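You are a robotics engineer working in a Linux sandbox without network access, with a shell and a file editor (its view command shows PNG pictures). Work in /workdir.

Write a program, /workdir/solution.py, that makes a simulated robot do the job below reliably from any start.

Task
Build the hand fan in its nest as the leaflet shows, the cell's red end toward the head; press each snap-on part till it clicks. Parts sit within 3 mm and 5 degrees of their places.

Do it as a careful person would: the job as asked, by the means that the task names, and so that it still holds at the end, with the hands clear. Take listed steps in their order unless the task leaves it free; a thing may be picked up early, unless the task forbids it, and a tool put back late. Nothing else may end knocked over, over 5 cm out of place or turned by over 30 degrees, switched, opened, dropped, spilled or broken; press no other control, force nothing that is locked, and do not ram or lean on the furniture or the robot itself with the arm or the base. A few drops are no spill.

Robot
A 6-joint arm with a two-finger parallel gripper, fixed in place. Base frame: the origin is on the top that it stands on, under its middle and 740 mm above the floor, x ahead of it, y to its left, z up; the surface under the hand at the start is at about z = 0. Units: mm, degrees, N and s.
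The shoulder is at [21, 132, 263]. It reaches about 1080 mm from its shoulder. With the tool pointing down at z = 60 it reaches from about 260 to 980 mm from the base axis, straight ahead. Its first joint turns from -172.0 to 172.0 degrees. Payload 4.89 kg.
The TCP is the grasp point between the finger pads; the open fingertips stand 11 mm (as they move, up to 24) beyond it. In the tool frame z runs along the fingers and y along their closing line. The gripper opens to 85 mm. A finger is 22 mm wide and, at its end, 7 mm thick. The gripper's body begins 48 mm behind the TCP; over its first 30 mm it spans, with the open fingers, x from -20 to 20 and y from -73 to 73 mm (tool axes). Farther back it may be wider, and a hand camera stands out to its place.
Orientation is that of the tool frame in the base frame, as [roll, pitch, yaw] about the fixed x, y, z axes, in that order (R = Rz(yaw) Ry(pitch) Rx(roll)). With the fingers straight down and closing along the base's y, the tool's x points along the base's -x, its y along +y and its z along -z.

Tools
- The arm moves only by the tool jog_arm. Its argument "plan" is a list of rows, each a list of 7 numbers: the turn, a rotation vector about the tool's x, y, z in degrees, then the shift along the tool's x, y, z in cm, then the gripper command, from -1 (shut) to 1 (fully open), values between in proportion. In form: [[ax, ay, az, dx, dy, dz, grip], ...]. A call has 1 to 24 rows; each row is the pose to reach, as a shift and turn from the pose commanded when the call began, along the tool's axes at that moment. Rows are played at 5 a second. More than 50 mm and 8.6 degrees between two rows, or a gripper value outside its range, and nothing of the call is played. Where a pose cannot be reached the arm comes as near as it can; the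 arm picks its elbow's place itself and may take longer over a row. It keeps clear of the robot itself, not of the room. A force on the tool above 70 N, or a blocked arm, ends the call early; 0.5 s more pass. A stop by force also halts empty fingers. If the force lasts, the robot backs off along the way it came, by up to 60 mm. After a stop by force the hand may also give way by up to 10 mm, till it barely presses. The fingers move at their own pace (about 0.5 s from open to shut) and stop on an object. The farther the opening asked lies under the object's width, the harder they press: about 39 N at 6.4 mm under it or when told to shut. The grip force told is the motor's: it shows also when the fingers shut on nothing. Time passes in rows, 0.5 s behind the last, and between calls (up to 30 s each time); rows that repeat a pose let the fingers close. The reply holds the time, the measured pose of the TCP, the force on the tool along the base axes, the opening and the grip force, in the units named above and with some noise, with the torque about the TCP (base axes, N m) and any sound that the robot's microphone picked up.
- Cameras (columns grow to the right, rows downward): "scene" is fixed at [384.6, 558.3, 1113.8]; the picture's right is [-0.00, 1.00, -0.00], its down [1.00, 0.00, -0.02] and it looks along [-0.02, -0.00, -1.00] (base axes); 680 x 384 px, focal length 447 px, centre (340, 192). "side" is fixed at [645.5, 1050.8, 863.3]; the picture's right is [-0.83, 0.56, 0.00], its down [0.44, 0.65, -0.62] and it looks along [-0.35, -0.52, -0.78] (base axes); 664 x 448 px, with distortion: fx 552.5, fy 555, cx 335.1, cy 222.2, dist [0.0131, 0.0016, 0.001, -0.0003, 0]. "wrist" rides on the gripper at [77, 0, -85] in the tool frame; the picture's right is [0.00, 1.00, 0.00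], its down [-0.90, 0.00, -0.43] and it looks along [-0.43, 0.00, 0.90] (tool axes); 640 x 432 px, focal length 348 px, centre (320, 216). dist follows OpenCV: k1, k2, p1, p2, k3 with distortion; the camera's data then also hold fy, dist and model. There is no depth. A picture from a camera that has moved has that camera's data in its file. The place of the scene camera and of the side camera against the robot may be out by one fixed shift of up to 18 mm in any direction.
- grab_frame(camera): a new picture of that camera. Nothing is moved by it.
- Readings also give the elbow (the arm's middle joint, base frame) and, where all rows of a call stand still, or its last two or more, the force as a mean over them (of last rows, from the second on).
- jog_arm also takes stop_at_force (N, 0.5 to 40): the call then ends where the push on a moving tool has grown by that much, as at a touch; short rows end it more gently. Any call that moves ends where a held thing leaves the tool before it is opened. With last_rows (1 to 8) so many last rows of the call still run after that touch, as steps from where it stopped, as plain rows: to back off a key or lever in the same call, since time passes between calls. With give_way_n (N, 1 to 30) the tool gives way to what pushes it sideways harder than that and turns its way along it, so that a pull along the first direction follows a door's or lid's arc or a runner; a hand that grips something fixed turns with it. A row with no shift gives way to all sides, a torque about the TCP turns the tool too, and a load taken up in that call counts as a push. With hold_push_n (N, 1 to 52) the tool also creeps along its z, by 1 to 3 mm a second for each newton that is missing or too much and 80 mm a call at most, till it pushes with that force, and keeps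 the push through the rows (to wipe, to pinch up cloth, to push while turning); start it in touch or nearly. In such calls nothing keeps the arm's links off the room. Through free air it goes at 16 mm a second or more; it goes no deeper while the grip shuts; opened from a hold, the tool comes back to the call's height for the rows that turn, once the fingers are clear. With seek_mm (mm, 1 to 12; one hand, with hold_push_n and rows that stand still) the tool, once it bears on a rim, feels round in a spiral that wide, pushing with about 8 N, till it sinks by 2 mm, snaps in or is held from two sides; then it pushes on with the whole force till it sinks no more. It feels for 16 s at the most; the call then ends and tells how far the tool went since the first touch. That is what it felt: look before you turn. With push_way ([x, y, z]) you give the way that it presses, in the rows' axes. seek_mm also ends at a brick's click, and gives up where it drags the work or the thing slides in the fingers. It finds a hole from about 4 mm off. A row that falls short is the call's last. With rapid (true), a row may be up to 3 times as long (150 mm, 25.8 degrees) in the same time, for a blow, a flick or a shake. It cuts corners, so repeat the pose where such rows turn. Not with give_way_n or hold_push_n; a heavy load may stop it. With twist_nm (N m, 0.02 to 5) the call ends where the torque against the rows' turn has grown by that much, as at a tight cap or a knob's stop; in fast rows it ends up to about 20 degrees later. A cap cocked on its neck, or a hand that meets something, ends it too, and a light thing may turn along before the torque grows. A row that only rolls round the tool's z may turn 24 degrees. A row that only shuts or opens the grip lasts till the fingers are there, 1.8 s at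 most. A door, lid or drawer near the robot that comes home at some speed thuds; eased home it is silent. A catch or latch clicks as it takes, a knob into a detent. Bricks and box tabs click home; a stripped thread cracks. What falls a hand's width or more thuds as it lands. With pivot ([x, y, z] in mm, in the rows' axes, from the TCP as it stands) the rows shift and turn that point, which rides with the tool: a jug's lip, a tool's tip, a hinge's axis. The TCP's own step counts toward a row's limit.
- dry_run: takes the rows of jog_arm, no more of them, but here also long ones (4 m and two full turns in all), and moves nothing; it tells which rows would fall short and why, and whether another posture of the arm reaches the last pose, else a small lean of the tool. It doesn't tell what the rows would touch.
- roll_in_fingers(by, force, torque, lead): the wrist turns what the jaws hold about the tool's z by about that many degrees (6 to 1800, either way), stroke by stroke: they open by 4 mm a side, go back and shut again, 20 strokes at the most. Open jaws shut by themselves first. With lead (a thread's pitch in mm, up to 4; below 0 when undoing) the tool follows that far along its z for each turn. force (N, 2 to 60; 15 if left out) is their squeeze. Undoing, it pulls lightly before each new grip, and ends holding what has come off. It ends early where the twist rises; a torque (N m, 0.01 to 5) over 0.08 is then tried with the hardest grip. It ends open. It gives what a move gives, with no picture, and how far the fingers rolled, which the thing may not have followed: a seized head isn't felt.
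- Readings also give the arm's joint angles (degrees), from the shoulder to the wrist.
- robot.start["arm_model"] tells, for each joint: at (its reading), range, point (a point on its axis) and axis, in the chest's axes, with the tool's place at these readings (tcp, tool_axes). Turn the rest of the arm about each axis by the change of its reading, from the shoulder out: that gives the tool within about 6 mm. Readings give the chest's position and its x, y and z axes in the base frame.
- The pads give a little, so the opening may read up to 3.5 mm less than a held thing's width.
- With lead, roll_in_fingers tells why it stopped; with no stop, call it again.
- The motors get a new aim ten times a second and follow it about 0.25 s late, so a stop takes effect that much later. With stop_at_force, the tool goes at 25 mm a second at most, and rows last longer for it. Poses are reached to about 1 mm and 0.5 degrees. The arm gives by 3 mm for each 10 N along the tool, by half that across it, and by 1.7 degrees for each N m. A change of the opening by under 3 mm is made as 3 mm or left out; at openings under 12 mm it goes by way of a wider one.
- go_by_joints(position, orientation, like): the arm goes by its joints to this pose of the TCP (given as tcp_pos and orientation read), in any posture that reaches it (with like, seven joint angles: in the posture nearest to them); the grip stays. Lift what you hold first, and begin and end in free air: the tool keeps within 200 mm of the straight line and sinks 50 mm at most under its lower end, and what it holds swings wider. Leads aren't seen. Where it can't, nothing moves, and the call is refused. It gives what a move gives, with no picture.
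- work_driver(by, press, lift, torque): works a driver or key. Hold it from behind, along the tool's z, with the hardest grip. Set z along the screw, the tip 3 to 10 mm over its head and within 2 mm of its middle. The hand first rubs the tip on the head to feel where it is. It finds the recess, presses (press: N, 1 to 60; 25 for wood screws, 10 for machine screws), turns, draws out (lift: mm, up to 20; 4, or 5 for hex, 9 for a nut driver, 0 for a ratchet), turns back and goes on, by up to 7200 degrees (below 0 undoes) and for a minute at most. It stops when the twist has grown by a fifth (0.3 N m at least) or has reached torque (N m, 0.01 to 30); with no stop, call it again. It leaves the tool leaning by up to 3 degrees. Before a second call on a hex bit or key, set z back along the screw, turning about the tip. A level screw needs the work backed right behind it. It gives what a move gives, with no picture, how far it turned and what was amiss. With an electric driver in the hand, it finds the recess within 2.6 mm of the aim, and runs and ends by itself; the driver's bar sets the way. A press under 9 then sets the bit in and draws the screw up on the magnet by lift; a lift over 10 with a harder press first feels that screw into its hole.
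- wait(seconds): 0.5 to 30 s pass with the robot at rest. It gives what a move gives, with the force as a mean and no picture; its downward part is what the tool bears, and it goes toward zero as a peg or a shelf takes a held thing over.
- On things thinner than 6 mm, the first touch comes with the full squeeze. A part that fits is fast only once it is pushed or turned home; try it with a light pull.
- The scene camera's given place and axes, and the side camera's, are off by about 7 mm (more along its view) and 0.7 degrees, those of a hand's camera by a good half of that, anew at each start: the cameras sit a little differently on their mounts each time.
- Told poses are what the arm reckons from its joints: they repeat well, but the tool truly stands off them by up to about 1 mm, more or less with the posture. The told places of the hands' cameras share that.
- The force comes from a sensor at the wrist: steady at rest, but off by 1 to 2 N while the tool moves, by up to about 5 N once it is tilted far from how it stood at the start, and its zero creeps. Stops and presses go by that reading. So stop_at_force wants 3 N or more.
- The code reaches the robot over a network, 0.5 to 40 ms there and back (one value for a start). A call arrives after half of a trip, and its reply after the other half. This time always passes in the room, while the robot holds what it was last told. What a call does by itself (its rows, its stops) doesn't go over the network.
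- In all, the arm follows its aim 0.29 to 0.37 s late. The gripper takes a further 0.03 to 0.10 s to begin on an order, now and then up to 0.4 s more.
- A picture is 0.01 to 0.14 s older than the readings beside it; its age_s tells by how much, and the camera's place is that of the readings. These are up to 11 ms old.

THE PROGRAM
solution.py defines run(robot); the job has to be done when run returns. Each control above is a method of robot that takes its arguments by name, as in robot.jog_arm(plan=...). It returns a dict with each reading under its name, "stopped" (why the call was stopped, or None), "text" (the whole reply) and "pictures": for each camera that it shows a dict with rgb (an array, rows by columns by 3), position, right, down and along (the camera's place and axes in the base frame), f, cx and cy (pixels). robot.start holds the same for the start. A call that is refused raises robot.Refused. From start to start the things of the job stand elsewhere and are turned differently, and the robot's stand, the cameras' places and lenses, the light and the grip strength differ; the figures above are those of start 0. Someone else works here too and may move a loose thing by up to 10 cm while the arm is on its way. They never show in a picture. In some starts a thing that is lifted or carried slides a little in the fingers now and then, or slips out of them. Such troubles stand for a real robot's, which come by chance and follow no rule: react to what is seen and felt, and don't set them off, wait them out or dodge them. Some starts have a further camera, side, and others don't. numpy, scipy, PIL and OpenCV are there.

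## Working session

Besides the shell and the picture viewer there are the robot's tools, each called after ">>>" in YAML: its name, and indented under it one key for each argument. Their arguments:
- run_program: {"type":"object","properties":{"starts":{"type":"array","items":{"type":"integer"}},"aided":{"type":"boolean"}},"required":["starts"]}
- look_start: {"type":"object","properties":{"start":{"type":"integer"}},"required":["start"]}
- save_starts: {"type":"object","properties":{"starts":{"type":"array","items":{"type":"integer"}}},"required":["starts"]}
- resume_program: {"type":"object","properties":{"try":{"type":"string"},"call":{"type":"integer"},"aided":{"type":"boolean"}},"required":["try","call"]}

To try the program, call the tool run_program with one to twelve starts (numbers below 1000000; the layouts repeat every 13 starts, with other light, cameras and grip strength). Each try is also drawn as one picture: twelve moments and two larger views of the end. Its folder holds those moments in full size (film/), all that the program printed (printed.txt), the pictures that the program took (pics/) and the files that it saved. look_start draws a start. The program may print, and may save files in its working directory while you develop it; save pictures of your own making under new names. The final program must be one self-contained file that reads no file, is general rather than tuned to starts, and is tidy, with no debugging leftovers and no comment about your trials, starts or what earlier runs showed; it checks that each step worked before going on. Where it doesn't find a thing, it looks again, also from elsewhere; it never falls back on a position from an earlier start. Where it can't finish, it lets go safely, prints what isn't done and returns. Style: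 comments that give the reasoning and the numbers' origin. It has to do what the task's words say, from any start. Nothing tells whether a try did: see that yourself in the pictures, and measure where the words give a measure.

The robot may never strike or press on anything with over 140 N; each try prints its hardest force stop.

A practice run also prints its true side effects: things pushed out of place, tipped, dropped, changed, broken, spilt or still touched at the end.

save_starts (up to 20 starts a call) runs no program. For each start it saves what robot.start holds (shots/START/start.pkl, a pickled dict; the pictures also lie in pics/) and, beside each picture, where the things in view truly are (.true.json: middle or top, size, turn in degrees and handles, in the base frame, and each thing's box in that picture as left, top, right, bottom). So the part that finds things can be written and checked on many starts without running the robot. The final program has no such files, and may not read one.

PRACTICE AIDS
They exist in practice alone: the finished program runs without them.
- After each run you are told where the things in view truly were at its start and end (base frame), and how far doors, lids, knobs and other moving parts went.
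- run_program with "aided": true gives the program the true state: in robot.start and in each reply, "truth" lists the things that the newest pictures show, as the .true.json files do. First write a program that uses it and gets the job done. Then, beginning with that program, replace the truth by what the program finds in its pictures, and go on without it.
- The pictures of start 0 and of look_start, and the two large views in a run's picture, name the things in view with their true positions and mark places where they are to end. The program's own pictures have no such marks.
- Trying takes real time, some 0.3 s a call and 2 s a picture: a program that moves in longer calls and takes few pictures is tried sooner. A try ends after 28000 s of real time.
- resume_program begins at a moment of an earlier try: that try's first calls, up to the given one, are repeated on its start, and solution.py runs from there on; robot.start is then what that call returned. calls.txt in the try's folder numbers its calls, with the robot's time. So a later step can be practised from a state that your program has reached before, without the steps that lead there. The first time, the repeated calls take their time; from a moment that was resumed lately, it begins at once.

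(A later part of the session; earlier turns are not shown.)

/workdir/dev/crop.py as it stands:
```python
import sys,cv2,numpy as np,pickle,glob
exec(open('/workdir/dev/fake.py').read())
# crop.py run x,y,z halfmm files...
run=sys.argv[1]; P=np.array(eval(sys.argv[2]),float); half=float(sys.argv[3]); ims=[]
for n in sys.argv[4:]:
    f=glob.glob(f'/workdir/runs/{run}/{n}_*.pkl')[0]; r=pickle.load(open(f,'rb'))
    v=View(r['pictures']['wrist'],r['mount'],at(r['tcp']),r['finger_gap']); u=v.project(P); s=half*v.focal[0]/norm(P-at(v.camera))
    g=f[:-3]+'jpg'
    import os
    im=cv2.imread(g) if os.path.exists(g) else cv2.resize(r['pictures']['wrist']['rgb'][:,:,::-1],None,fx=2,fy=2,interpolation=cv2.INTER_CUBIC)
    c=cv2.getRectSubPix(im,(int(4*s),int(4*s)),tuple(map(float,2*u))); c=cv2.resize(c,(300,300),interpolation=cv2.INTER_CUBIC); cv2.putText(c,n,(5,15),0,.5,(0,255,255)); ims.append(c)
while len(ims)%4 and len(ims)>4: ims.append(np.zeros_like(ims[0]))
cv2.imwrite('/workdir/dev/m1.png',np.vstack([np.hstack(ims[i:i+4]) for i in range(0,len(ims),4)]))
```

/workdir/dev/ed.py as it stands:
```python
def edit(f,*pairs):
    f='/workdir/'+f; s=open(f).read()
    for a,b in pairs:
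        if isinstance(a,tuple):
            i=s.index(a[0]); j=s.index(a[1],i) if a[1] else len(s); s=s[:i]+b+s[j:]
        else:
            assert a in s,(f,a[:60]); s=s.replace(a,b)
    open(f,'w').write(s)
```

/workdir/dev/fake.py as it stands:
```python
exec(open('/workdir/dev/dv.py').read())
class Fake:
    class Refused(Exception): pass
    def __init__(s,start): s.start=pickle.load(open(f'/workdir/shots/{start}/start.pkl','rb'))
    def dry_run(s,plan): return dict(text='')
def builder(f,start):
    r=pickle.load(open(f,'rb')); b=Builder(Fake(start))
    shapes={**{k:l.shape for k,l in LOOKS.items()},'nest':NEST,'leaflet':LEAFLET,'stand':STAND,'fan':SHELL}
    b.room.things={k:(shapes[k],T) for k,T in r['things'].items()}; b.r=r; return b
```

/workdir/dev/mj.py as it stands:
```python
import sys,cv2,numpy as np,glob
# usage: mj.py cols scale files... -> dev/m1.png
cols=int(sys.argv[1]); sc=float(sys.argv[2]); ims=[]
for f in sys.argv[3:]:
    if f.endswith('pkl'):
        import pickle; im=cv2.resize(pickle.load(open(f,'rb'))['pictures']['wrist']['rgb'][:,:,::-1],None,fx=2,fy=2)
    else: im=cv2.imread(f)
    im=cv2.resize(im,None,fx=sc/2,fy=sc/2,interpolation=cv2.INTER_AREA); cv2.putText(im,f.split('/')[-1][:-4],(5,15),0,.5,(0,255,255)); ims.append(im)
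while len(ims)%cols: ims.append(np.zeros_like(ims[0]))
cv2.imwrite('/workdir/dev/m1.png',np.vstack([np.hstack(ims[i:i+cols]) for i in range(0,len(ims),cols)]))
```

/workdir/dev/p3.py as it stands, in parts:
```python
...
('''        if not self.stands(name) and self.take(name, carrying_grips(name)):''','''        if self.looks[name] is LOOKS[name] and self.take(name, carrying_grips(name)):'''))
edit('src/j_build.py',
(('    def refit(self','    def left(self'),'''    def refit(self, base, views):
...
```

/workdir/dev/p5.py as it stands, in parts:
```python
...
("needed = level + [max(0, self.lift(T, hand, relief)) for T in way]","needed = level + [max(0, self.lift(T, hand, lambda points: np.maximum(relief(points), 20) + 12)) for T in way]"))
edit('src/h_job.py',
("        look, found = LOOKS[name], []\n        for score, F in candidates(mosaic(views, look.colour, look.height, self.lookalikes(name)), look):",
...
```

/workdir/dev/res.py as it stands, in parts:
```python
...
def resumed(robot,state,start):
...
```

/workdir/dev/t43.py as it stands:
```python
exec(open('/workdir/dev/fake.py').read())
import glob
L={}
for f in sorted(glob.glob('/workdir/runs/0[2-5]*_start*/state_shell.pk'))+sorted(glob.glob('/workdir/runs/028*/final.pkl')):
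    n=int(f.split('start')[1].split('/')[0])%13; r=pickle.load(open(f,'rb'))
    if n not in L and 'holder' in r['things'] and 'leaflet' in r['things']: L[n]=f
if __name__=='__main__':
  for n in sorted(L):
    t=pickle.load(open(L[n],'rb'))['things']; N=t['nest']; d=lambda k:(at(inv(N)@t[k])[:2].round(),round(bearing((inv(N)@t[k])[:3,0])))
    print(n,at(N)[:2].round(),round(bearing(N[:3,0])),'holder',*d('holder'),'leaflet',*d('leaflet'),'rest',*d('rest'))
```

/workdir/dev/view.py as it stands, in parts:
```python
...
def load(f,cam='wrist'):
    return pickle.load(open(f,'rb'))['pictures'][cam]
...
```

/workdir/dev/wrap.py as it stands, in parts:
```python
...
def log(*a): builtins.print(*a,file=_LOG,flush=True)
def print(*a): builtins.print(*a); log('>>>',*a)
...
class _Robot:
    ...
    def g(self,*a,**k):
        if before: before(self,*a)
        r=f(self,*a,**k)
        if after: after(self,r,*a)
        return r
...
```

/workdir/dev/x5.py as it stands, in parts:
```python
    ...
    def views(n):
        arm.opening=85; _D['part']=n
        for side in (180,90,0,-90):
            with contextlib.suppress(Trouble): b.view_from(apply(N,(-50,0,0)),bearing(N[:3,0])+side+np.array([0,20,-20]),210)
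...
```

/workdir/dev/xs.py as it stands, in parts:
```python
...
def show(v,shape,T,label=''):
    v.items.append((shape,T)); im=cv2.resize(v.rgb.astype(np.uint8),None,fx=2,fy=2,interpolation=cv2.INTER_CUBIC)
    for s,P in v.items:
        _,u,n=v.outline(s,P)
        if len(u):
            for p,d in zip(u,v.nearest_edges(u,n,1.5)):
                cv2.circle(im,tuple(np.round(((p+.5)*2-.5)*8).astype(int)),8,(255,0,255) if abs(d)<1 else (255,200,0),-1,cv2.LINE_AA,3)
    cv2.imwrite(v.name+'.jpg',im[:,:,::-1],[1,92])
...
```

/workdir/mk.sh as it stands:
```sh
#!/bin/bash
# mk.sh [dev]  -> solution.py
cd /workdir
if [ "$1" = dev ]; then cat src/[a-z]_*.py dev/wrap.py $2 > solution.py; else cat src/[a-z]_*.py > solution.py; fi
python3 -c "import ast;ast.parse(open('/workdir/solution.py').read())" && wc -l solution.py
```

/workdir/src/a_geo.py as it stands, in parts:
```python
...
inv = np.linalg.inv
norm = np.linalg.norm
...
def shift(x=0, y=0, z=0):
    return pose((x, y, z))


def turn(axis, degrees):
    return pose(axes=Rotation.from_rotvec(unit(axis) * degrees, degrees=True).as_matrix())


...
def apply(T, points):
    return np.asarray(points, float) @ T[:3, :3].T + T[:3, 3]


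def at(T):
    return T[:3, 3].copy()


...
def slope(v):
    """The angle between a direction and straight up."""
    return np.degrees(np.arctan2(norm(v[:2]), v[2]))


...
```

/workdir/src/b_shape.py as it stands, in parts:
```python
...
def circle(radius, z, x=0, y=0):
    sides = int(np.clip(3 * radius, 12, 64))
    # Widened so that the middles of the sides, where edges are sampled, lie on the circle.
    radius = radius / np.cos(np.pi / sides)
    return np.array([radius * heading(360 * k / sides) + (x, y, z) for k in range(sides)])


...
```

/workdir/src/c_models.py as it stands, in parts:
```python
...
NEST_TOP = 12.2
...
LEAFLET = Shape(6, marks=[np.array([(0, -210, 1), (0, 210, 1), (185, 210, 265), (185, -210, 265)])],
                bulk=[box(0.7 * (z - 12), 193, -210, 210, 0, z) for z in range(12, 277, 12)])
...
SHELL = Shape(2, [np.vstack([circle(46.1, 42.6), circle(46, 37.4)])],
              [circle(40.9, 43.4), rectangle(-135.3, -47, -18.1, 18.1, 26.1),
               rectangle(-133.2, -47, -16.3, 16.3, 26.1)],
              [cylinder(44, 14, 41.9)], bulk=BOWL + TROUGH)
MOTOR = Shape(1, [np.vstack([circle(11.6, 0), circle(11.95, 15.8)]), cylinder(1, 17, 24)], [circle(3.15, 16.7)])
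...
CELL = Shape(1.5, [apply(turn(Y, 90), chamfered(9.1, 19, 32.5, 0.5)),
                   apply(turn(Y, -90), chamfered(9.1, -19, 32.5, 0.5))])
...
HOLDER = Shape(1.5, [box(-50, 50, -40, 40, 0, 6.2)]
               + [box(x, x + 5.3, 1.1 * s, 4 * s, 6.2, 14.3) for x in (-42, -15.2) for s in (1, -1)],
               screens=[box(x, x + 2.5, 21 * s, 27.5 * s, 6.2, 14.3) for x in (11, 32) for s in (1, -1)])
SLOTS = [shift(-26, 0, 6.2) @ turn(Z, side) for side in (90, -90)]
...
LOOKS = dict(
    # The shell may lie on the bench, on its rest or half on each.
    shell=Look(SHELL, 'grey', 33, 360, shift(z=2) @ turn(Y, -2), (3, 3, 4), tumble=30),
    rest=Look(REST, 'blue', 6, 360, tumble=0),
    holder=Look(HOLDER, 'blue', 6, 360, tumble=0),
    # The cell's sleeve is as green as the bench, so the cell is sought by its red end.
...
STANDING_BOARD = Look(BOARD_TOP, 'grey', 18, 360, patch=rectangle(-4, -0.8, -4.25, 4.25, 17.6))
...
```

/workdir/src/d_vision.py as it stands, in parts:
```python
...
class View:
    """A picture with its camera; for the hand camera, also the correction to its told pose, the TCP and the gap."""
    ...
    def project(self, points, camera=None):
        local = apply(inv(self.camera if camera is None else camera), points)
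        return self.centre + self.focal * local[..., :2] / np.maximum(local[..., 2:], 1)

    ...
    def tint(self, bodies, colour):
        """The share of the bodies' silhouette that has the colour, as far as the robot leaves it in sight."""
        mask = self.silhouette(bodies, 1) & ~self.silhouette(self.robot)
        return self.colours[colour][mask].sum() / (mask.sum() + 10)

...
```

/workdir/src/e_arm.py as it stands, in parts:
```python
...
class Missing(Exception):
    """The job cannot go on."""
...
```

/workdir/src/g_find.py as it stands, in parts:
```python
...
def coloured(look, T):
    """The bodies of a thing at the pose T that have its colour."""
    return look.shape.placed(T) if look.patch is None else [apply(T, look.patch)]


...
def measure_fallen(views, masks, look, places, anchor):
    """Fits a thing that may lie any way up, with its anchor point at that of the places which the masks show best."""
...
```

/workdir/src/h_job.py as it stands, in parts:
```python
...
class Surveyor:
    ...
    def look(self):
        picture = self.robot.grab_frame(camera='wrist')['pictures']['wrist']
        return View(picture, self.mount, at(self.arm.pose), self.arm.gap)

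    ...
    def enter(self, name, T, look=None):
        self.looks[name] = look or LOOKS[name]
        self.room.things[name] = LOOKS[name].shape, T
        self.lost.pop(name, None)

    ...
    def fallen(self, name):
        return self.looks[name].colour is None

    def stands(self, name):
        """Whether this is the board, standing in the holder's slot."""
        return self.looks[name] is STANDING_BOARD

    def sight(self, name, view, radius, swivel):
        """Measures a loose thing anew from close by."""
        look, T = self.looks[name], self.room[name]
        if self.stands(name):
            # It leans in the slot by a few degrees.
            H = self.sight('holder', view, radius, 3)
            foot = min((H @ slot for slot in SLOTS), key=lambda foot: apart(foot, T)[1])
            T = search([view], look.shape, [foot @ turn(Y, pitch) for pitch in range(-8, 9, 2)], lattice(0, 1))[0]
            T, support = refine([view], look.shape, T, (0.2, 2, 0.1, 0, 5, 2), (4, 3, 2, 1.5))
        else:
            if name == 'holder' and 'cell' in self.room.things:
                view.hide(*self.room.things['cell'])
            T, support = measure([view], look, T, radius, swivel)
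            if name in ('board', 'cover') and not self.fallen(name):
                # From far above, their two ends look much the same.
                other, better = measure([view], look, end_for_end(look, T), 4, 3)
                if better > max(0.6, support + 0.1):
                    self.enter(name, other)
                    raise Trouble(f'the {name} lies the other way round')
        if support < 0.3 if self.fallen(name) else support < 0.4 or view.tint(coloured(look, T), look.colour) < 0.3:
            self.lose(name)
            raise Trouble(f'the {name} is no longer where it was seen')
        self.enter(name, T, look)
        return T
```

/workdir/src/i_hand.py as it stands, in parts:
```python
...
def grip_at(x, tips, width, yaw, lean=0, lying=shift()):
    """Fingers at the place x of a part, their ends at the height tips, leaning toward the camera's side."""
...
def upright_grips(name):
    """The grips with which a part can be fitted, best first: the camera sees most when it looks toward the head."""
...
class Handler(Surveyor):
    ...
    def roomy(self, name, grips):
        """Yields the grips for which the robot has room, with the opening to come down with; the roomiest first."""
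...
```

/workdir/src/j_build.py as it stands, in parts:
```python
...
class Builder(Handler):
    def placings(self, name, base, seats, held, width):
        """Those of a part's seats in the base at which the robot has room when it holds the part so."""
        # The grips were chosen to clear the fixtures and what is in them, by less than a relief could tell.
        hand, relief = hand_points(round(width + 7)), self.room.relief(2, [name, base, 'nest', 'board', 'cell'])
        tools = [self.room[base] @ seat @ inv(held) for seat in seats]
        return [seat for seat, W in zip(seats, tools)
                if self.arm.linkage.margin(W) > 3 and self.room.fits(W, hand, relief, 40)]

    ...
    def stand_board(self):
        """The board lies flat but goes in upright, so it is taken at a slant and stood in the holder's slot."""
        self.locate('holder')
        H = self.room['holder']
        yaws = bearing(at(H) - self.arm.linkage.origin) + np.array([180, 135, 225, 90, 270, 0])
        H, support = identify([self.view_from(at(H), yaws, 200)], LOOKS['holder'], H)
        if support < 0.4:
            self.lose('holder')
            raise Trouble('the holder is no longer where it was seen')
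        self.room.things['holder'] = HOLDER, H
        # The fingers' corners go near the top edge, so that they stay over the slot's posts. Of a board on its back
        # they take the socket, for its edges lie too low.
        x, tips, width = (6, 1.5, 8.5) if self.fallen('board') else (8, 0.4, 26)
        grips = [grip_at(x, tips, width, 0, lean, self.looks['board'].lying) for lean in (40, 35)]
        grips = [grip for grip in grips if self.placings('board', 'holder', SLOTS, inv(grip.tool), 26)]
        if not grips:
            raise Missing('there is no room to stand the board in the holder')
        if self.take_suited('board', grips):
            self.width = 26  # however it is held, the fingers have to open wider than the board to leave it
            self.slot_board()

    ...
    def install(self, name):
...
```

```bash
cd /workdir && cat > dev/t44.py <<'EOF'
exec(open('/workdir/dev/t43.py').read().split("if __name__")[0])
rng=np.random.default_rng(0)
for n in (0,1,2,3,4,5,7,8,9,10):
    b=builder(L[n],n); N=b.room['nest']; base={k:b.room.things[k] for k in ('stand','nest')}
    c=collections.Counter()
    for i in range(40):
        H=N@shift(rng.uniform(-215,-85),rng.uniform(-220,-140))@turn(Z,rng.uniform(-130,-65))
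        b.room.things=dict(base,holder=(HOLDER,H),leaflet=(LEAFLET,N@shift(rng.uniform(65,137),rng.uniform(-50,140))@turn(Z,rng.uniform(-8,8))),
            fan=(SHELL,N@shift(z=NEST_TOP)),cell=(CELL,H@shift(22.7,0,15.5)@turn(Z,90)))
        def ok(x,yaw,lean): return b.placings('board','holder',SLOTS,inv(grip_at(x,.4,26,yaw,lean,LOOKS['board'].lying).tool),26)
        a=ok(8,0,40)+ok(8,0,35); d=ok(6,180,-55); e=ok(6,180,-60)
        c['low']+=bool(a); c['55']+=bool(d); c['60']+=bool(e); c['any']+=bool(a+d+e)
        for S in (a+d+e)[:1]:
            b.enter('board',H@S,STANDING_BOARD); c['regrasp']+=bool(list(itertools.islice(b.roomy('board',upright_grips('board')),1)))
    print(n,dict(c))
EOF
time python3 dev/t44.py
```

```text
0 {'low': 36, '55': 40, '60': 40, 'any': 40, 'regrasp': 40}
1 {'low': 40, '55': 40, '60': 40, 'any': 40, 'regrasp': 40}
2 {'low': 39, '55': 40, '60': 40, 'any': 40, 'regrasp': 40}
3 {'low': 40, '55': 40, '60': 40, 'any': 40, 'regrasp': 40}
4 {'low': 33, '55': 40, '60': 40, 'any': 40, 'regrasp': 40}
5 {'low': 35, '55': 40, '60': 40, 'any': 40, 'regrasp': 40}
7 {'low': 37, '55': 40, '60': 40, 'any': 40, 'regrasp': 40}
8 {'low': 40, '55': 40, '60': 40, 'any': 40, 'regrasp': 40}
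9 {'low': 38, '55': 36, '60': 38, 'any': 40, 'regrasp': 40}
10 {'low': 40, '55': 40, '60': 40, 'any': 40, 'regrasp': 40}
real	0m37.286s
user	0m34.450s
sys	0m2.660s
```

```bash
cd /workdir && cat dev/res.py; cat dev/p.py; cat dev/x9.py; grep "== board" runs/05[01]*/log.txt
```

```text
# ---- resume harness
def resumed(robot,state,start):
    s=pickle.load(open(state,'rb')); s0=pickle.load(open(f'/workdir/shots/{start}/start.pkl','rb'))
    r=_Robot(robot); now=dict(robot.start)
    r.start={**s0,**{k:v for k,v in now.items() if k not in('pictures','arm_model')}}
    b=Builder(r); b.mount=s['mount']; b.loose=list(s['loose'])
    shapes={**{k:l.shape for k,l in LOOKS.items()},'nest':NEST,'leaflet':LEAFLET,'stand':STAND}
    fan=SHELL
    for n,p in PARTS.items():
        if n!='shell' and n not in b.loose: fan=fan.plus(BOARD_TOP if n=='board' else LOOKS[n].shape,p.seat)
    shapes['fan']=fan
    b.room.things={k:(shapes[k],T) for k,T in s['things'].items()}
    b.stations=s['stations']; b.earlier=b.watch_nest()
    return b
PLACE=[195.,-626,0]
def run(robot):
    try:
        b=resumed(robot,'/workdir/runs/044_start107/state_board.pk',3)
        b.lose('board'); b.lost['board']=np.array(PLACE)
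        adv=b.advance; cnt=[0]
        def a(name):
            cnt[0]+=1
            if cnt[0]>9: raise Missing('too many rounds')
            return adv(name)
        b.advance=a
        b.install('board')
    except Exception: log(traceback.format_exc()); print('CRASH',traceback.format_exc()[-200:])
runs/050_start120/log.txt:== board call 287 t 421.9 MB 360
runs/050_start121/log.txt:== board call 187 t 253.6 MB 360
runs/050_start122/log.txt:== board call 227 t 337.2 MB 391
runs/050_start123/log.txt:== board call 191 t 275.2 MB 363
runs/050_start124/log.txt:== board call 244 t 364.0 MB 383
runs/050_start125/log.txt:== board call 253 t 349.0 MB 356
runs/051_start126/log.txt:== board call 204 t 289.4 MB 348
runs/051_start127/log.txt:== board call 205 t 305.7 MB 342
runs/051_start128/log.txt:== board call 300 t 480.2 MB 343
runs/051_start129/log.txt:== board call 236 t 356.5 MB 360
runs/051_start130/log.txt:== board call 186 t 260.3 MB 356
```

```bash
cd /workdir && cat > /tmp/e.py <<'EOF'
exec(open('/workdir/dev/ed.py').read())
edit('src/j_build.py',("""        grips = [grip_at(x, tips, width, 0, lean, self.looks['board'].lying) for lean in (40, 35)]
""","""        grips = [grip_at(x, tips, width, 0, lean, self.looks['board'].lying) for lean in (40, 35)]
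        # With the camera on its upper side the hand can lean farther now, and then needs less room at the holder.
        grips += [grip_at(x - 2, tips, width, 180, lean, self.looks['board'].lying) for lean in (-55, -60)]
"""))
EOF
python3 /tmp/e.py
cat > dev/x10.py <<'EOF'
import json
CUR=json.load(open('/workdir/dev/cur.json'))
def run(robot):
    try:
        n=int(CUR['run'].split('start')[1])%13
        b=resumed(robot,f"/workdir/runs/{CUR['run']}/state_{CUR['part']}.pk",n)
        if CUR.get('high'):
            ts=b.take_suited
            b.take_suited=lambda name,grips: ts(name,[g for g in grips if len(grips)>4 or slope(-(b.looks['board'].lying@g.tool)[:3,2])>50] if not b.stands(name) else grips)
        exec(CUR.get('pre',''))
        adv=b.advance; cnt=[0]
        def a(name):
            cnt[0]+=1
            if cnt[0]>CUR.get('rounds',9): raise Missing('too many rounds')
            return adv(name)
        b.advance=a
        b.install(CUR['part'])
    except Exception: log(traceback.format_exc()); print('CRASH',traceback.format_exc()[-200:])
EOF
echo '{"run":"051_start126","part":"board"}' > dev/cur.json; ls shots | tr '\n' ' '; ./mk.sh dev "dev/res.py dev/x10.py"
```

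```text
0 1 10 11 12 13 14 15 16 17 18 19 2 20 21 22 23 24 25 26 27 28 29 3 30 31 32 4 5 6 7 8 9 2007 solution.py
```

>>> resume_program:
  try: "051_start126"
  call: 204

```text
start 126: the program ran to its end; ended at 642 s after 204 calls; force stops 0; side effects: none; picture: runs/052_start126/film.png
truly, at the start (base frame, mm): rear shell middle [621.0, -167.0, 27.0], turned 42.0 degrees; circuit board middle [483.0, -133.0, 3.0], turned -119.0 degrees; fan motor middle [873.0, -167.0, 12.0], turned -1.0 degrees; small rotor middle [964.0, -357.0, 8.0], turned -58.0 degrees; battery cell middle [291.0, -286.0, 15.0], turned 177.0 degrees; handle cover middle [311.0, -201.0, 10.0], turned -78.0 degrees; speed knob middle [398.0, -339.0, 5.0], turned -147.0 degrees; tail loop middle [799.0, -206.0, 12.0], turned 56.0 degrees; front guard middle [389.0, -413.0, 7.0], turned 175.0 degrees; hub cap middle [390.0, 14.0, 5.0], turned 21.0 degrees; shell rest middle [659.0, -249.0, 8.0], turned -173.0 degrees
truly, at the end (base frame, mm): rear shell middle [499.0, -332.0, 33.0], turned -180.0 degrees; circuit board middle [499.0, -323.0, 35.0], turned -180.0 degrees; fan motor middle [499.0, -379.0, 29.0], turned 88.0 degrees; small rotor middle [498.0, -379.0, 41.0], turned 26.0 degrees; battery cell middle [291.0, -286.0, 15.0], turned 177.0 degrees; handle cover middle [311.0, -201.0, 10.0], turned -78.0 degrees; speed knob middle [398.0, -339.0, 5.0], turned -147.0 degrees; tail loop middle [799.0, -206.0, 12.0], turned 56.0 degrees; front guard middle [389.0, -413.0, 7.0], turned 175.0 degrees; hub cap middle [390.0, 14.0, 5.0], turned 21.0 degrees; cell holder middle [313.0, -287.0, 7.0], turned 177.0 degrees; shell rest middle [659.0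, -249.0, 8.0], turned -173.0 degrees; hand fan leaflet middle [488.0, -576.0, 133.0], turned 179.0 degrees
board: the board is no longer where it was seen
board: the board is no longer where it was seen
```

```bash
cd /workdir && cut -c1-170 runs/052_start126/log.txt; python3 dev/mj.py 3 0.6 $(ls runs/052_start126/*{take,aim}_board.jpg | sort | head -9)
```

```text
== board call 12 t 303.4 MB 142
  take board False False gap 84.8 call 15
   fit sight BOARD ['006'] [ 491.75 -139.49    6.17] yaw 150.5 tilt [132.18  -0.  ] moved [ 0.   -1.58 -1.06 -0.35  0.    0.03] sup 0.95 tint 0.99
   fit sight BOARD ['006'] [ 474.34 -129.67    6.24] yaw -29.4 tilt [132.18  -0.  ] moved [ 0.02  0.02 -0.58  0.02 -0.   -0.  ] sup 0.58 tint 1.00
   fit sight BOARD ['007'] [ 491.61 -139.22    6.4 ] yaw 150.4 tilt [132.18  -0.  ] moved [ 0.25  0.16  0.24 -0.12  0.    0.01] sup 0.80 tint 0.99
   fit sight BOARD ['007'] [ 473.25 -128.82    6.54] yaw -29.6 tilt [132.18  -0.  ] moved [ 0.    0.01 -1.69 -0.07  0.    0.01] sup 0.65 tint 0.97
  take board True lean 0 w 26 gap 26.0 call 23
  put aside [469.61 -89.71  59.29]
   fit sight BOARD ['009'] [473.1  -81.7    6.23] yaw -114.3 tilt [132.18  -0.  ] moved [ 0.15  0.77  1.35 -0.13  0.    0.01] sup 0.98 tint 0.69
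   fit sight BOARD ['009'] [464.96 -99.83   6.31] yaw 66.0 tilt [132.18  -0.  ] moved [ 0.04  0.04 -0.46  0.26  0.   -0.02] sup 0.90 tint 0.69
   fit sight BOARD ['010'] [472.9 -81.9   6.3] yaw -114.3 tilt [132.18  -0.  ] moved [ 0.09  0.1   0.26 -0.02  0.    0.  ] sup 0.97 tint 0.26
   fit sight BOARD ['010'] [464.74 -99.98   6.46] yaw 65.7 tilt [-132.18    0.  ] moved [ 0.12  0.01 -0.44 -0.    0.    0.  ] sup 0.55 tint 0.25
>>> board: the board is no longer where it was seen
  FALLEN board ['014', '015', '016', '017'] at [470.1 -90.1   4.1] tilt 86 sup 0.71 true None None 26s
   fit sight BOARD ['019'] [472.87 -81.67   6.25] yaw -114.3 tilt [-132.18   -0.  ] moved [ 0.13  0.9   0.76  0.28  0.   -0.02] sup 0.98 tint 0.70
   fit sight BOARD ['019'] [464.7  -99.82   6.34] yaw 66.0 tilt [132.18  -0.  ] moved [ 0.05  0.01 -0.5   0.27  0.   -0.02] sup 0.82 tint 0.70
   fit sight BOARD ['020'] [473.2  -81.98   6.33] yaw -114.4 tilt [132.18   0.  ] moved [ 0.09 -0.43  0.14 -0.16  0.    0.01] sup 0.97 tint 0.26
   fit sight BOARD ['020'] [ 464.99 -100.09    6.52] yaw 65.5 tilt [132.18  -0.  ] moved [ 0.15  0.01 -0.49 -0.04  0.    0.  ] sup 0.56 tint 0.26
>>> board: the board is no longer where it was seen
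  FALLEN board ['024', '025', '026', '027'] at [469.4 -90.5   4.6] tilt 95 sup 0.74 true None None 27s
  take board False False gap 85.3 call 101
   fit sight BOARD ['029'] [473.04 -81.6    6.27] yaw -114.3 tilt [-132.18   -0.  ] moved [ 0.13  0.56  0.54  0.25  0.   -0.02] sup 0.78 tint 0.98
   fit sight BOARD ['029'] [ 464.56 -100.31    6.31] yaw 65.8 tilt [132.18  -0.  ] moved [-0.05 -0.02 -1.14  0.07  0.   -0.01] sup 0.65 tint 0.95
   fit sight BOARD ['030'] [473.18 -82.03   6.46] yaw -114.4 tilt [132.18  -0.  ] moved [ 0.22 -0.31  0.32 -0.13  0.    0.01] sup 0.97 tint 0.97
   fit sight BOARD ['030'] [ 464.64 -100.89    6.6 ] yaw 65.9 tilt [132.18  -0.  ] moved [ 0.04  0.03 -1.3   0.36  0.   -0.03] sup 0.69 tint 0.94
  take board True lean 0 w 26 gap 26.0 call 109
  put aside [ 500.01 -119.94   59.3 ]
   fit sight BOARD ['032'] [ 500.73 -130.09    6.24] yaw 92.3 tilt [132.18  -0.  ] moved [ 0.06  0.2  -0.03 -0.6   0.    0.05] sup 0.99 tint 0.99
   fit sight BOARD ['032'] [ 499.89 -110.21    6.32] yaw -87.5 tilt [132.18   0.  ] moved [ 0.04  0.04 -0.49  0.23  0.   -0.02] sup 0.83 tint 0.99
   fit sight BOARD ['033'] [ 500.6  -130.09    6.28] yaw 92.4 tilt [132.18  -0.  ] moved [ 0.04 -0.13  0.    0.04  0.   -0.  ] sup 0.97 tint 0.99
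   fit sight BOARD ['033'] [ 499.77 -110.32    6.43] yaw -87.5 tilt [132.18  -0.  ] moved [ 0.12  0.02 -0.39  0.11  0.   -0.01] sup 0.65 tint 0.99
  take board True lean 55 w 26 gap 26.0 call 128
   fit in_hand BOARD ['034'] [ 339.07 -289.24   21.29] yaw -94.2 tilt [-0.58  3.07] moved [-0.03  0.07 -0.32 -0.54  3.11 -0.52] sup 0.72 
   fit sight HOLDER ['034'] [ 312.57 -287.39    0.05] yaw 176.3 tilt [0. 0.] moved [ 0.29 -0.16  0.27  0.    0.   -0.09] sup 0.73 tint 0.85
  press 0.6(0.1,0.1) 0.3(0.2,0.0)F3,-0,-0 0.2(0.3,0.1)F10,0,-1  gap 26.0
   fit sight HOLDER ['035'] [ 312.54 -287.22    0.01] yaw 176.7 tilt [0. 0.] moved [ 0.05 -0.17 -0.05  0.    0.    0.45] sup 0.76 tint 0.81
   fit sight BOARD_TOP ['035'] [ 338.22 -288.71    6.22] yaw -93.3 tilt [ 0.   -2.33] moved [ 0.02 -0.28  0.01  0.   -0.33 -0.  ] sup 0.94 
   fit sight HOLDER ['036'] [ 312.35 -287.2     0.12] yaw 176.6 tilt [0. 0.] moved [ 0.18 -0.    0.11  0.    0.   -0.06] sup 0.78 tint 0.82
   fit sight BOARD_TOP ['036'] [ 337.98 -288.82    6.35] yaw -93.4 tilt [ 0.   -2.35] moved [ 0.12 -0.32  0.02 -0.   -0.35 -0.04] sup 0.98 
  take board True lean 2 w 26 gap 26.0 call 155
   fit in_hand BOARD ['037'] [ 498.42 -326.16   46.03] yaw -90.9 tilt [ 0.13 -0.74] moved [ 0.2  -0.24  0.05  0.09 -0.82 -0.27] sup 0.80 
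   fit refit FAN ['037'] [ 497.53 -380.11   12.17] yaw -90.5 tilt [0.01 0.03] moved [ 0.11 -0.3  -0.03  0.01  0.03 -0.04] sup 0.97 
  press 0.3(0.1,0.0) 0.3(0.1,0.0)F6,-1,-1 0.3(0.1,0.0)F10,-1,1 0.1(0.2,-0.1)F12,-1,0 0.1(0.4,0.0)F17,-3,-3  gap 26.0
   fit refit FAN ['038', '039', '040', '041'] [ 497.88 -380.09   12.15] yaw -90.3 tilt [0.07 0.1 ] moved [-0.02  0.35 -0.05  0.07  0.1   0.17] sup 0.84 
   fit on_seat BOARD_TOP ['038', '039', '040', '041'] [ 498.2  -324.39   25.94] yaw -90.3 tilt [-0.11  3.33] moved [-0.82  0.03  0.57 -0.11  2.16  0.01] sup 0.61 
   before 0.43
  on seat board
   fit refit FAN ['042', '043', '044', '045'] [ 497.8  -380.09   12.13] yaw -90.3 tilt [0.   0.01] moved [ 0.   -0.09 -0.07  0.    0.01 -0.01] sup 0.76 
```

View /workdir/dev/m1.png

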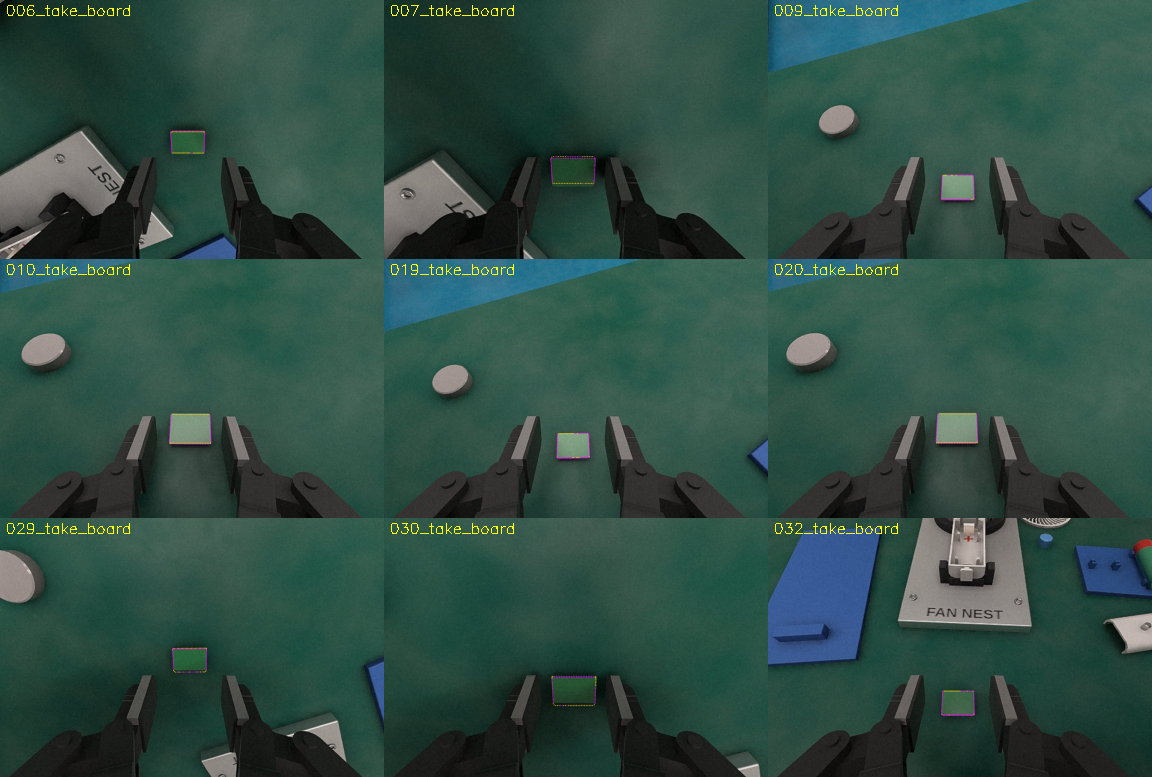

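```bash
cd /workdir && for f in runs/04[2-9]*/log.txt runs/05[01]*/log.txt; do grep -B2 "no longer where" $f | grep "fit sight" | sed -E "s/.*sight ([A-Z_]+) \['([0-9]+)'\].* sup (.*)/\1 \2 \3/" | tr '\n' ';' | sed "s|^|${f:5:12} |; s/$/\n/"; done; echo; cat runs/0[45]*/log.txt | grep "fit sight" | grep tint | sed -E "s/.*sight ([A-Z_]+) .* sup (.*) tint (.*)/\1 \2 \3/" | awk '$2>0.6 && $3<0.45' | sort | tr '\n' ';'
```

```text
044_start107 GUARD 126 0.81 tint 0.92;GUARD 127 0.06 tint 0.00;
050_start122 ROTOR 034 0.92 tint 0.76;ROTOR 035 0.10 tint 0.19;
050_start124 MOTOR 026 0.08 tint 0.00;
051_start127 BOARD 042 0.94 tint 0.29;BOARD 042 0.64 tint 0.23;BOARD 052 0.92 tint 0.27;BOARD 052 0.62 tint 0.22;
051_start128 BOARD 063 0.20 tint 0.00;BOARD 063 0.32 tint 0.00;
051_start129 MOTOR 025 0.09 tint 0.00;

BOARD 0.62 0.22;BOARD 0.64 0.23;BOARD 0.68 0.35;BOARD 0.92 0.27;BOARD 0.94 0.29;BOARD 0.95 0.40;BOARD 0.97 0.26;BOARD 0.97 0.26;CELL 0.77 0.42;CELL 0.79 0.43;CELL 0.81 0.43;CELL 0.83 0.39;CELL 0.84 0.40;CELL 0.84 0.41;CELL 0.84 0.43;CELL 0.84 0.43;CELL 0.84 0.44;CELL 0.85 0.42;CELL 0.87 0.43;CELL 0.88 0.44;CELL 0.89 0.41;CELL 0.89 0.42;CELL 0.89 0.44;CELL 0.91 0.44;CELL 0.92 0.42;CELL 0.93 0.41;CELL 0.94 0.41;CELL 0.94 0.43;CELL 0.96 0.44;
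```

```bash
cd /workdir && cat > /tmp/e.py <<'EOF'
exec(open('/workdir/dev/ed.py').read())
edit('src/h_job.py',("""        if support < 0.3 if self.fallen(name) else support < 0.4 or view.tint(coloured(look, T), look.colour) < 0.3:
""","""        # Glare can bleach a part, so the better its edges match, the less of its colour has to show.
        colourless = look.colour and view.tint(coloured(look, T), look.colour) < min(0.3, 0.95 - support)
        if colourless or support < (0.3 if self.fallen(name) else 0.4):
"""))
EOF
python3 /tmp/e.py; echo '{"run":"050_start121","part":"board","high":1}' > dev/cur.json; ./mk.sh dev "dev/res.py dev/x10.py"
```

```text
2009 solution.py
```

>>> resume_program:
  try: "050_start121"
  call: 187

```text
start 121: the program ran to its end; ended at 378 s after 100 calls; force stops 0; side effects: none; picture: runs/053_start121/film.png
truly, at the start (base frame, mm): rear shell middle [179.0, 393.0, 24.0], turned 85.0 degrees; circuit board middle [231.0, 768.0, 3.0], turned 88.0 degrees; fan motor middle [422.0, 623.0, 12.0], turned -30.0 degrees; small rotor middle [168.0, 267.0, 8.0], turned 84.0 degrees; battery cell middle [345.0, 734.0, 15.0], turned 97.0 degrees; handle cover middle [132.0, 698.0, 10.0], turned 98.0 degrees; speed knob middle [398.0, 843.0, 5.0], turned -32.0 degrees; tail loop middle [400.0, 307.0, 12.0], turned -49.0 degrees; front guard middle [148.0, 858.0, 7.0], turned 176.0 degrees; hub cap middle [480.0, 600.0, 5.0], turned 44.0 degrees; shell rest middle [246.0, 396.0, 8.0], turned 96.0 degrees
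truly, at the end (base frame, mm): rear shell middle [217.0, 550.0, 33.0], turned 90.0 degrees; circuit board middle [226.0, 550.0, 35.0], turned 90.0 degrees; fan motor middle [170.0, 550.0, 29.0], turned -30.0 degrees; small rotor middle [169.0, 550.0, 41.0], turned 76.0 degrees; battery cell middle [345.0, 734.0, 15.0], turned 97.0 degrees; handle cover middle [132.0, 698.0, 10.0], turned 98.0 degrees; speed knob middle [398.0, 843.0, 5.0], turned -32.0 degrees; tail loop middle [400.0, 307.0, 12.0], turned -49.0 degrees; front guard middle [148.0, 858.0, 7.0], turned 176.0 degrees; hub cap middle [480.0, 600.0, 5.0], turned 44.0 degrees; shell rest middle [246.0, 396.0, 8.0], turned 96.0 degrees; cell holder middle [348.0, 712.0, 7.0], turned 97.0 degrees; hand fan leaflet middle [-53.0, 547.0, 133.0], turned 89.0 degrees
```

```bash
cd /workdir && grep -E "take|in_hand|press|>>>|on seat|put|BOARD_TOP" runs/053*/log.txt | cut -c1-160; echo '{"run":"051_start130","part":"board","high":1}' > dev/cur.json
```

```text
  take board True lean 55 w 26 gap 25.9 call 23
   fit in_hand BOARD ['008'] [351.03 686.45  22.02] yaw -172.9 tilt [0.09 3.94] moved [-0.38  0.34 -0.06 -0.04  3.98  0.02] sup 0.71 
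  press 1.0(-0.3,0.2) 0.5(-0.1,0.1)F3,-1,0 0.4(-0.1,0.0)F5,-0,1  gap 25.9
   fit sight BOARD_TOP ['009'] [350.87 686.64   6.43] yaw -173.0 tilt [-0.  -2.7] moved [-0.03 -0.29  0.01 -0.   -0.7   0.1 ] sup 0.91 
   fit sight BOARD_TOP ['010'] [350.52 686.71   6.57] yaw -173.1 tilt [ 0.   -2.97] moved [ 0.13 -0.28  0.03  0.   -0.97 -0.11] sup 0.96 
  take board True lean 3 w 26 gap 25.9 call 51
   fit in_hand BOARD ['011'] [223.37 550.59  46.64] yaw -179.7 tilt [ 0.4  -1.99] moved [ 0.49 -0.25  0.17  0.04 -2.03 -0.02] sup 0.74 
  press 1.0(-0.1,0.1) 1.0(-0.2,-0.0)F5,1,1 1.0(-0.2,-0.0)F9,2,3 1.0(-0.1,-0.1)F12,-0,4 1.0(-0.2,-0.2)F16,2,2  gap 25.9
   fit on_seat BOARD_TOP ['012', '013', '014', '015'] [225.38 550.56  25.17] yaw -180.0 tilt [-0.38  3.94] moved [-0.    0.06 -0.18 -0.36  0.44 -0.24] sup 0.63 
  on seat board
```

>>> resume_program:
  try: "051_start130"
  call: 186

```text
start 130: the program ran to its end; ended at 733 s after 258 calls; force stops 0; side effects: none; picture: runs/054_start130/film.png
truly, at the start (base frame, mm): rear shell middle [218.0, 358.0, 24.0], turned -29.0 degrees; circuit board middle [423.0, 613.0, 3.0], turned 177.0 degrees; fan motor middle [415.0, 485.0, 12.0], turned 98.0 degrees; small rotor middle [395.0, 196.0, 8.0], turned 158.0 degrees; battery cell middle [304.0, 720.0, 15.0], turned 99.0 degrees; handle cover middle [198.0, 677.0, 10.0], turned 91.0 degrees; speed knob middle [217.0, 937.0, 5.0], turned 101.0 degrees; tail loop middle [326.0, 49.0, 12.0], turned 68.0 degrees; front guard middle [77.0, 749.0, 7.0], turned 120.0 degrees; hub cap middle [204.0, 764.0, 5.0], turned 63.0 degrees; hand fan leaflet middle [-29.0, 456.0, 133.0], turned 82.0 degrees
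truly, at the end (base frame, mm): rear shell middle [217.0, 500.0, 33.0], turned 90.0 degrees; circuit board middle [226.0, 500.0, 35.0], turned 90.0 degrees; fan motor middle [170.0, 500.0, 29.0], turned 97.0 degrees; small rotor middle [169.0, 500.0, 41.0], turned 118.0 degrees; battery cell middle [304.0, 720.0, 15.0], turned 99.0 degrees; handle cover middle [198.0, 677.0, 10.0], turned 91.0 degrees; speed knob middle [217.0, 937.0, 5.0], turned 101.0 degrees; tail loop middle [326.0, 49.0, 12.0], turned 68.0 degrees; front guard middle [77.0, 749.0, 7.0], turned 120.0 degrees; hub cap middle [204.0, 764.0, 5.0], turned 63.0 degrees; shell rest middle [249.0, 330.0, 8.0], turned 90.0 degrees; hand fan leaflet middle [-29.0, 456.0, 133.0], turned 82.0 degrees; cell holder middle [308.0, 698.0, 7.0], turned 99.0 degrees
board: the board lies the other way round
board: stopped in row 20: the held thing left the tool; the commanded pose is now the measured one
```

```bash
cd /workdir && grep -E "take|in_hand|press|>>>|on seat|put|BOARD_TOP" runs/054*/log.txt | cut -c1-160; python3 dev/mj.py 3 1 $(ls runs/05[234]*/*aim_board.jpg | awk -F/ '!s[$2]++')
```

```text
  take board False False gap 84.7 call 16
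>>> board: the board lies the other way round
  take board False False gap 39.5 call 25
  take board True lean 0 w 26 gap 25.8 call 33
>>> board: stopped in row 20: the held thing left the tool; the commanded pose is now the measured one
  take board False False gap 85.1 call 66
  take board True lean 50 w 8 gap 9.1 call 75
  put aside [453.39 649.62  60.7 ]
  take board False False gap 85.1 call 110
  take board True lean 50 w 16 gap 16.0 call 119
  put aside [452.04 643.58  60.2 ]
  take board False False gap 85.1 call 154
  take board True lean 0 w 26 gap 25.8 call 163
  put aside [400.41 619.21  60.5 ]
  take board True lean 55 w 26 gap 25.8 call 180
   fit in_hand BOARD ['043'] [311.42 671.69  22.24] yaw -172.0 tilt [-0.8   2.16] moved [-0.13 -0.25 -0.22 -0.92  2.13 -0.94] sup 0.83 
  press 1.2(0.4,0.5) 0.5(-0.1,-0.3)F3,0,1 0.4(-0.1,-0.3)F5,0,1  gap 25.8
   fit sight BOARD_TOP ['044'] [311.5  672.4    6.38] yaw -170.3 tilt [-0.01 -1.09] moved [ 0.04 -0.28  0.01  0.   -1.09  0.67] sup 0.97 
   fit sight BOARD_TOP ['045'] [311.72 672.35   6.37] yaw -170.1 tilt [-0.01 -1.05] moved [ 0.1  -0.41  0.02  0.   -1.05  0.89] sup 0.97 
  take board True lean 1 w 26 gap 25.8 call 208
   fit in_hand BOARD ['046'] [223.12 499.71  45.9 ] yaw 179.6 tilt [ 0.37 -0.77] moved [ 0.53 -0.12  0.02  0.01 -0.67 -0.  ] sup 0.83 
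  press 11.3(-0.1,-0.8) 11.3(-0.1,-0.4)F3,0,-1 9.0(0.3,-0.1) 6.7(0.3,-0.2) 6.0(0.2,-0.2) .. 0.2(0.2,-0.2)F12,2,2 0.2(0.3,-0.3)F14,2,3 0.1(0.3,-0.3)F16,3,1  gap 
   fit on_seat BOARD_TOP ['047', '048', '049', '050'] [225.04 499.64  25.76] yaw 179.6 tilt [-0.03  1.91] moved [-0.2   0.38  0.4  -0.03  0.74 -0.04] sup 0.71 
  on seat board
```

```bash
cd /workdir && cat > dev/t45.py <<'EOF'
exec(open('/workdir/dev/fake.py').read())
import glob
def LV(f):
    r=pickle.load(open(f,'rb')); return View(r['pictures']['wrist'],r['mount'],at(r['tcp']),r['finger_gap']),r
vs=[LV(f) for f in sorted(glob.glob('/workdir/runs/051_start131/06[1-5]*.pkl'))]
F=vs[0][1]['things']['fan']; views=[v for v,_ in vs[:4]]
masks=[np.ones(v.size[::-1]) for v in views]
T,s=measure_fallen(views,masks,LOOKS['motor'],np.array([639.6,-168,30.7]),MOTOR.middle)
M=inv(F)@T; pickle.dump(M,open('/workdir/dev/motor_in_bowl.pk','wb'))
P=apply(M,MOTOR.corners); r=norm(P[:,:2],axis=1)
print(s,M.round(2)); print('lowest',r[P[:,2].argmin()].round(1),P[:,2].min().round(1),'outermost',r.max().round(1),P[r.argmax(),2].round(1),'shaft',norm(apply(M,(0,0,24))[:2]).round(1),apply(M,(0,0,24))[2].round(1))
print([(round(a,1),round(b,1)) for a,b in zip(r,P[:,2]) if b<11 and a<18])
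ims=[]
for v in views[:3]:
    im=cv2.resize(v.rgb.astype(np.uint8)[:,:,::-1],None,fx=4,fy=4,interpolation=cv2.INTER_CUBIC)
    for (rr,z),col in {(15.4,8.5):(0,0,255),(30,3):(0,255,255),(35,5):(0,255,0),(41,15):(255,0,0),(41,37):(255,0,255)}.items():
        for u in v.project(apply(F,circle(rr,z))): cv2.circle(im,tuple(((u+.5)*4).astype(int)),1,col,-1)
    u=(v.project(apply(F,(0,0,20)))*4).astype(float); ims.append(cv2.resize(cv2.getRectSubPix(im,(800,800),tuple(u)),(440,440),interpolation=cv2.INTER_AREA))
cv2.imwrite('/workdir/dev/m1.png',np.hstack(ims))
EOF
python3 dev/t45.py
```

```text
0.6714285714285714 [[  0.16   0.96  -0.21   4.54]
 [  0.52  -0.26  -0.81 -16.13]
 [ -0.84   0.02  -0.55  23.07]
 [  0.     0.     0.     1.  ]]
lowest 22.9 4.4 outermost 36.5 21.6 shaft 35.6 10.0
[]
```

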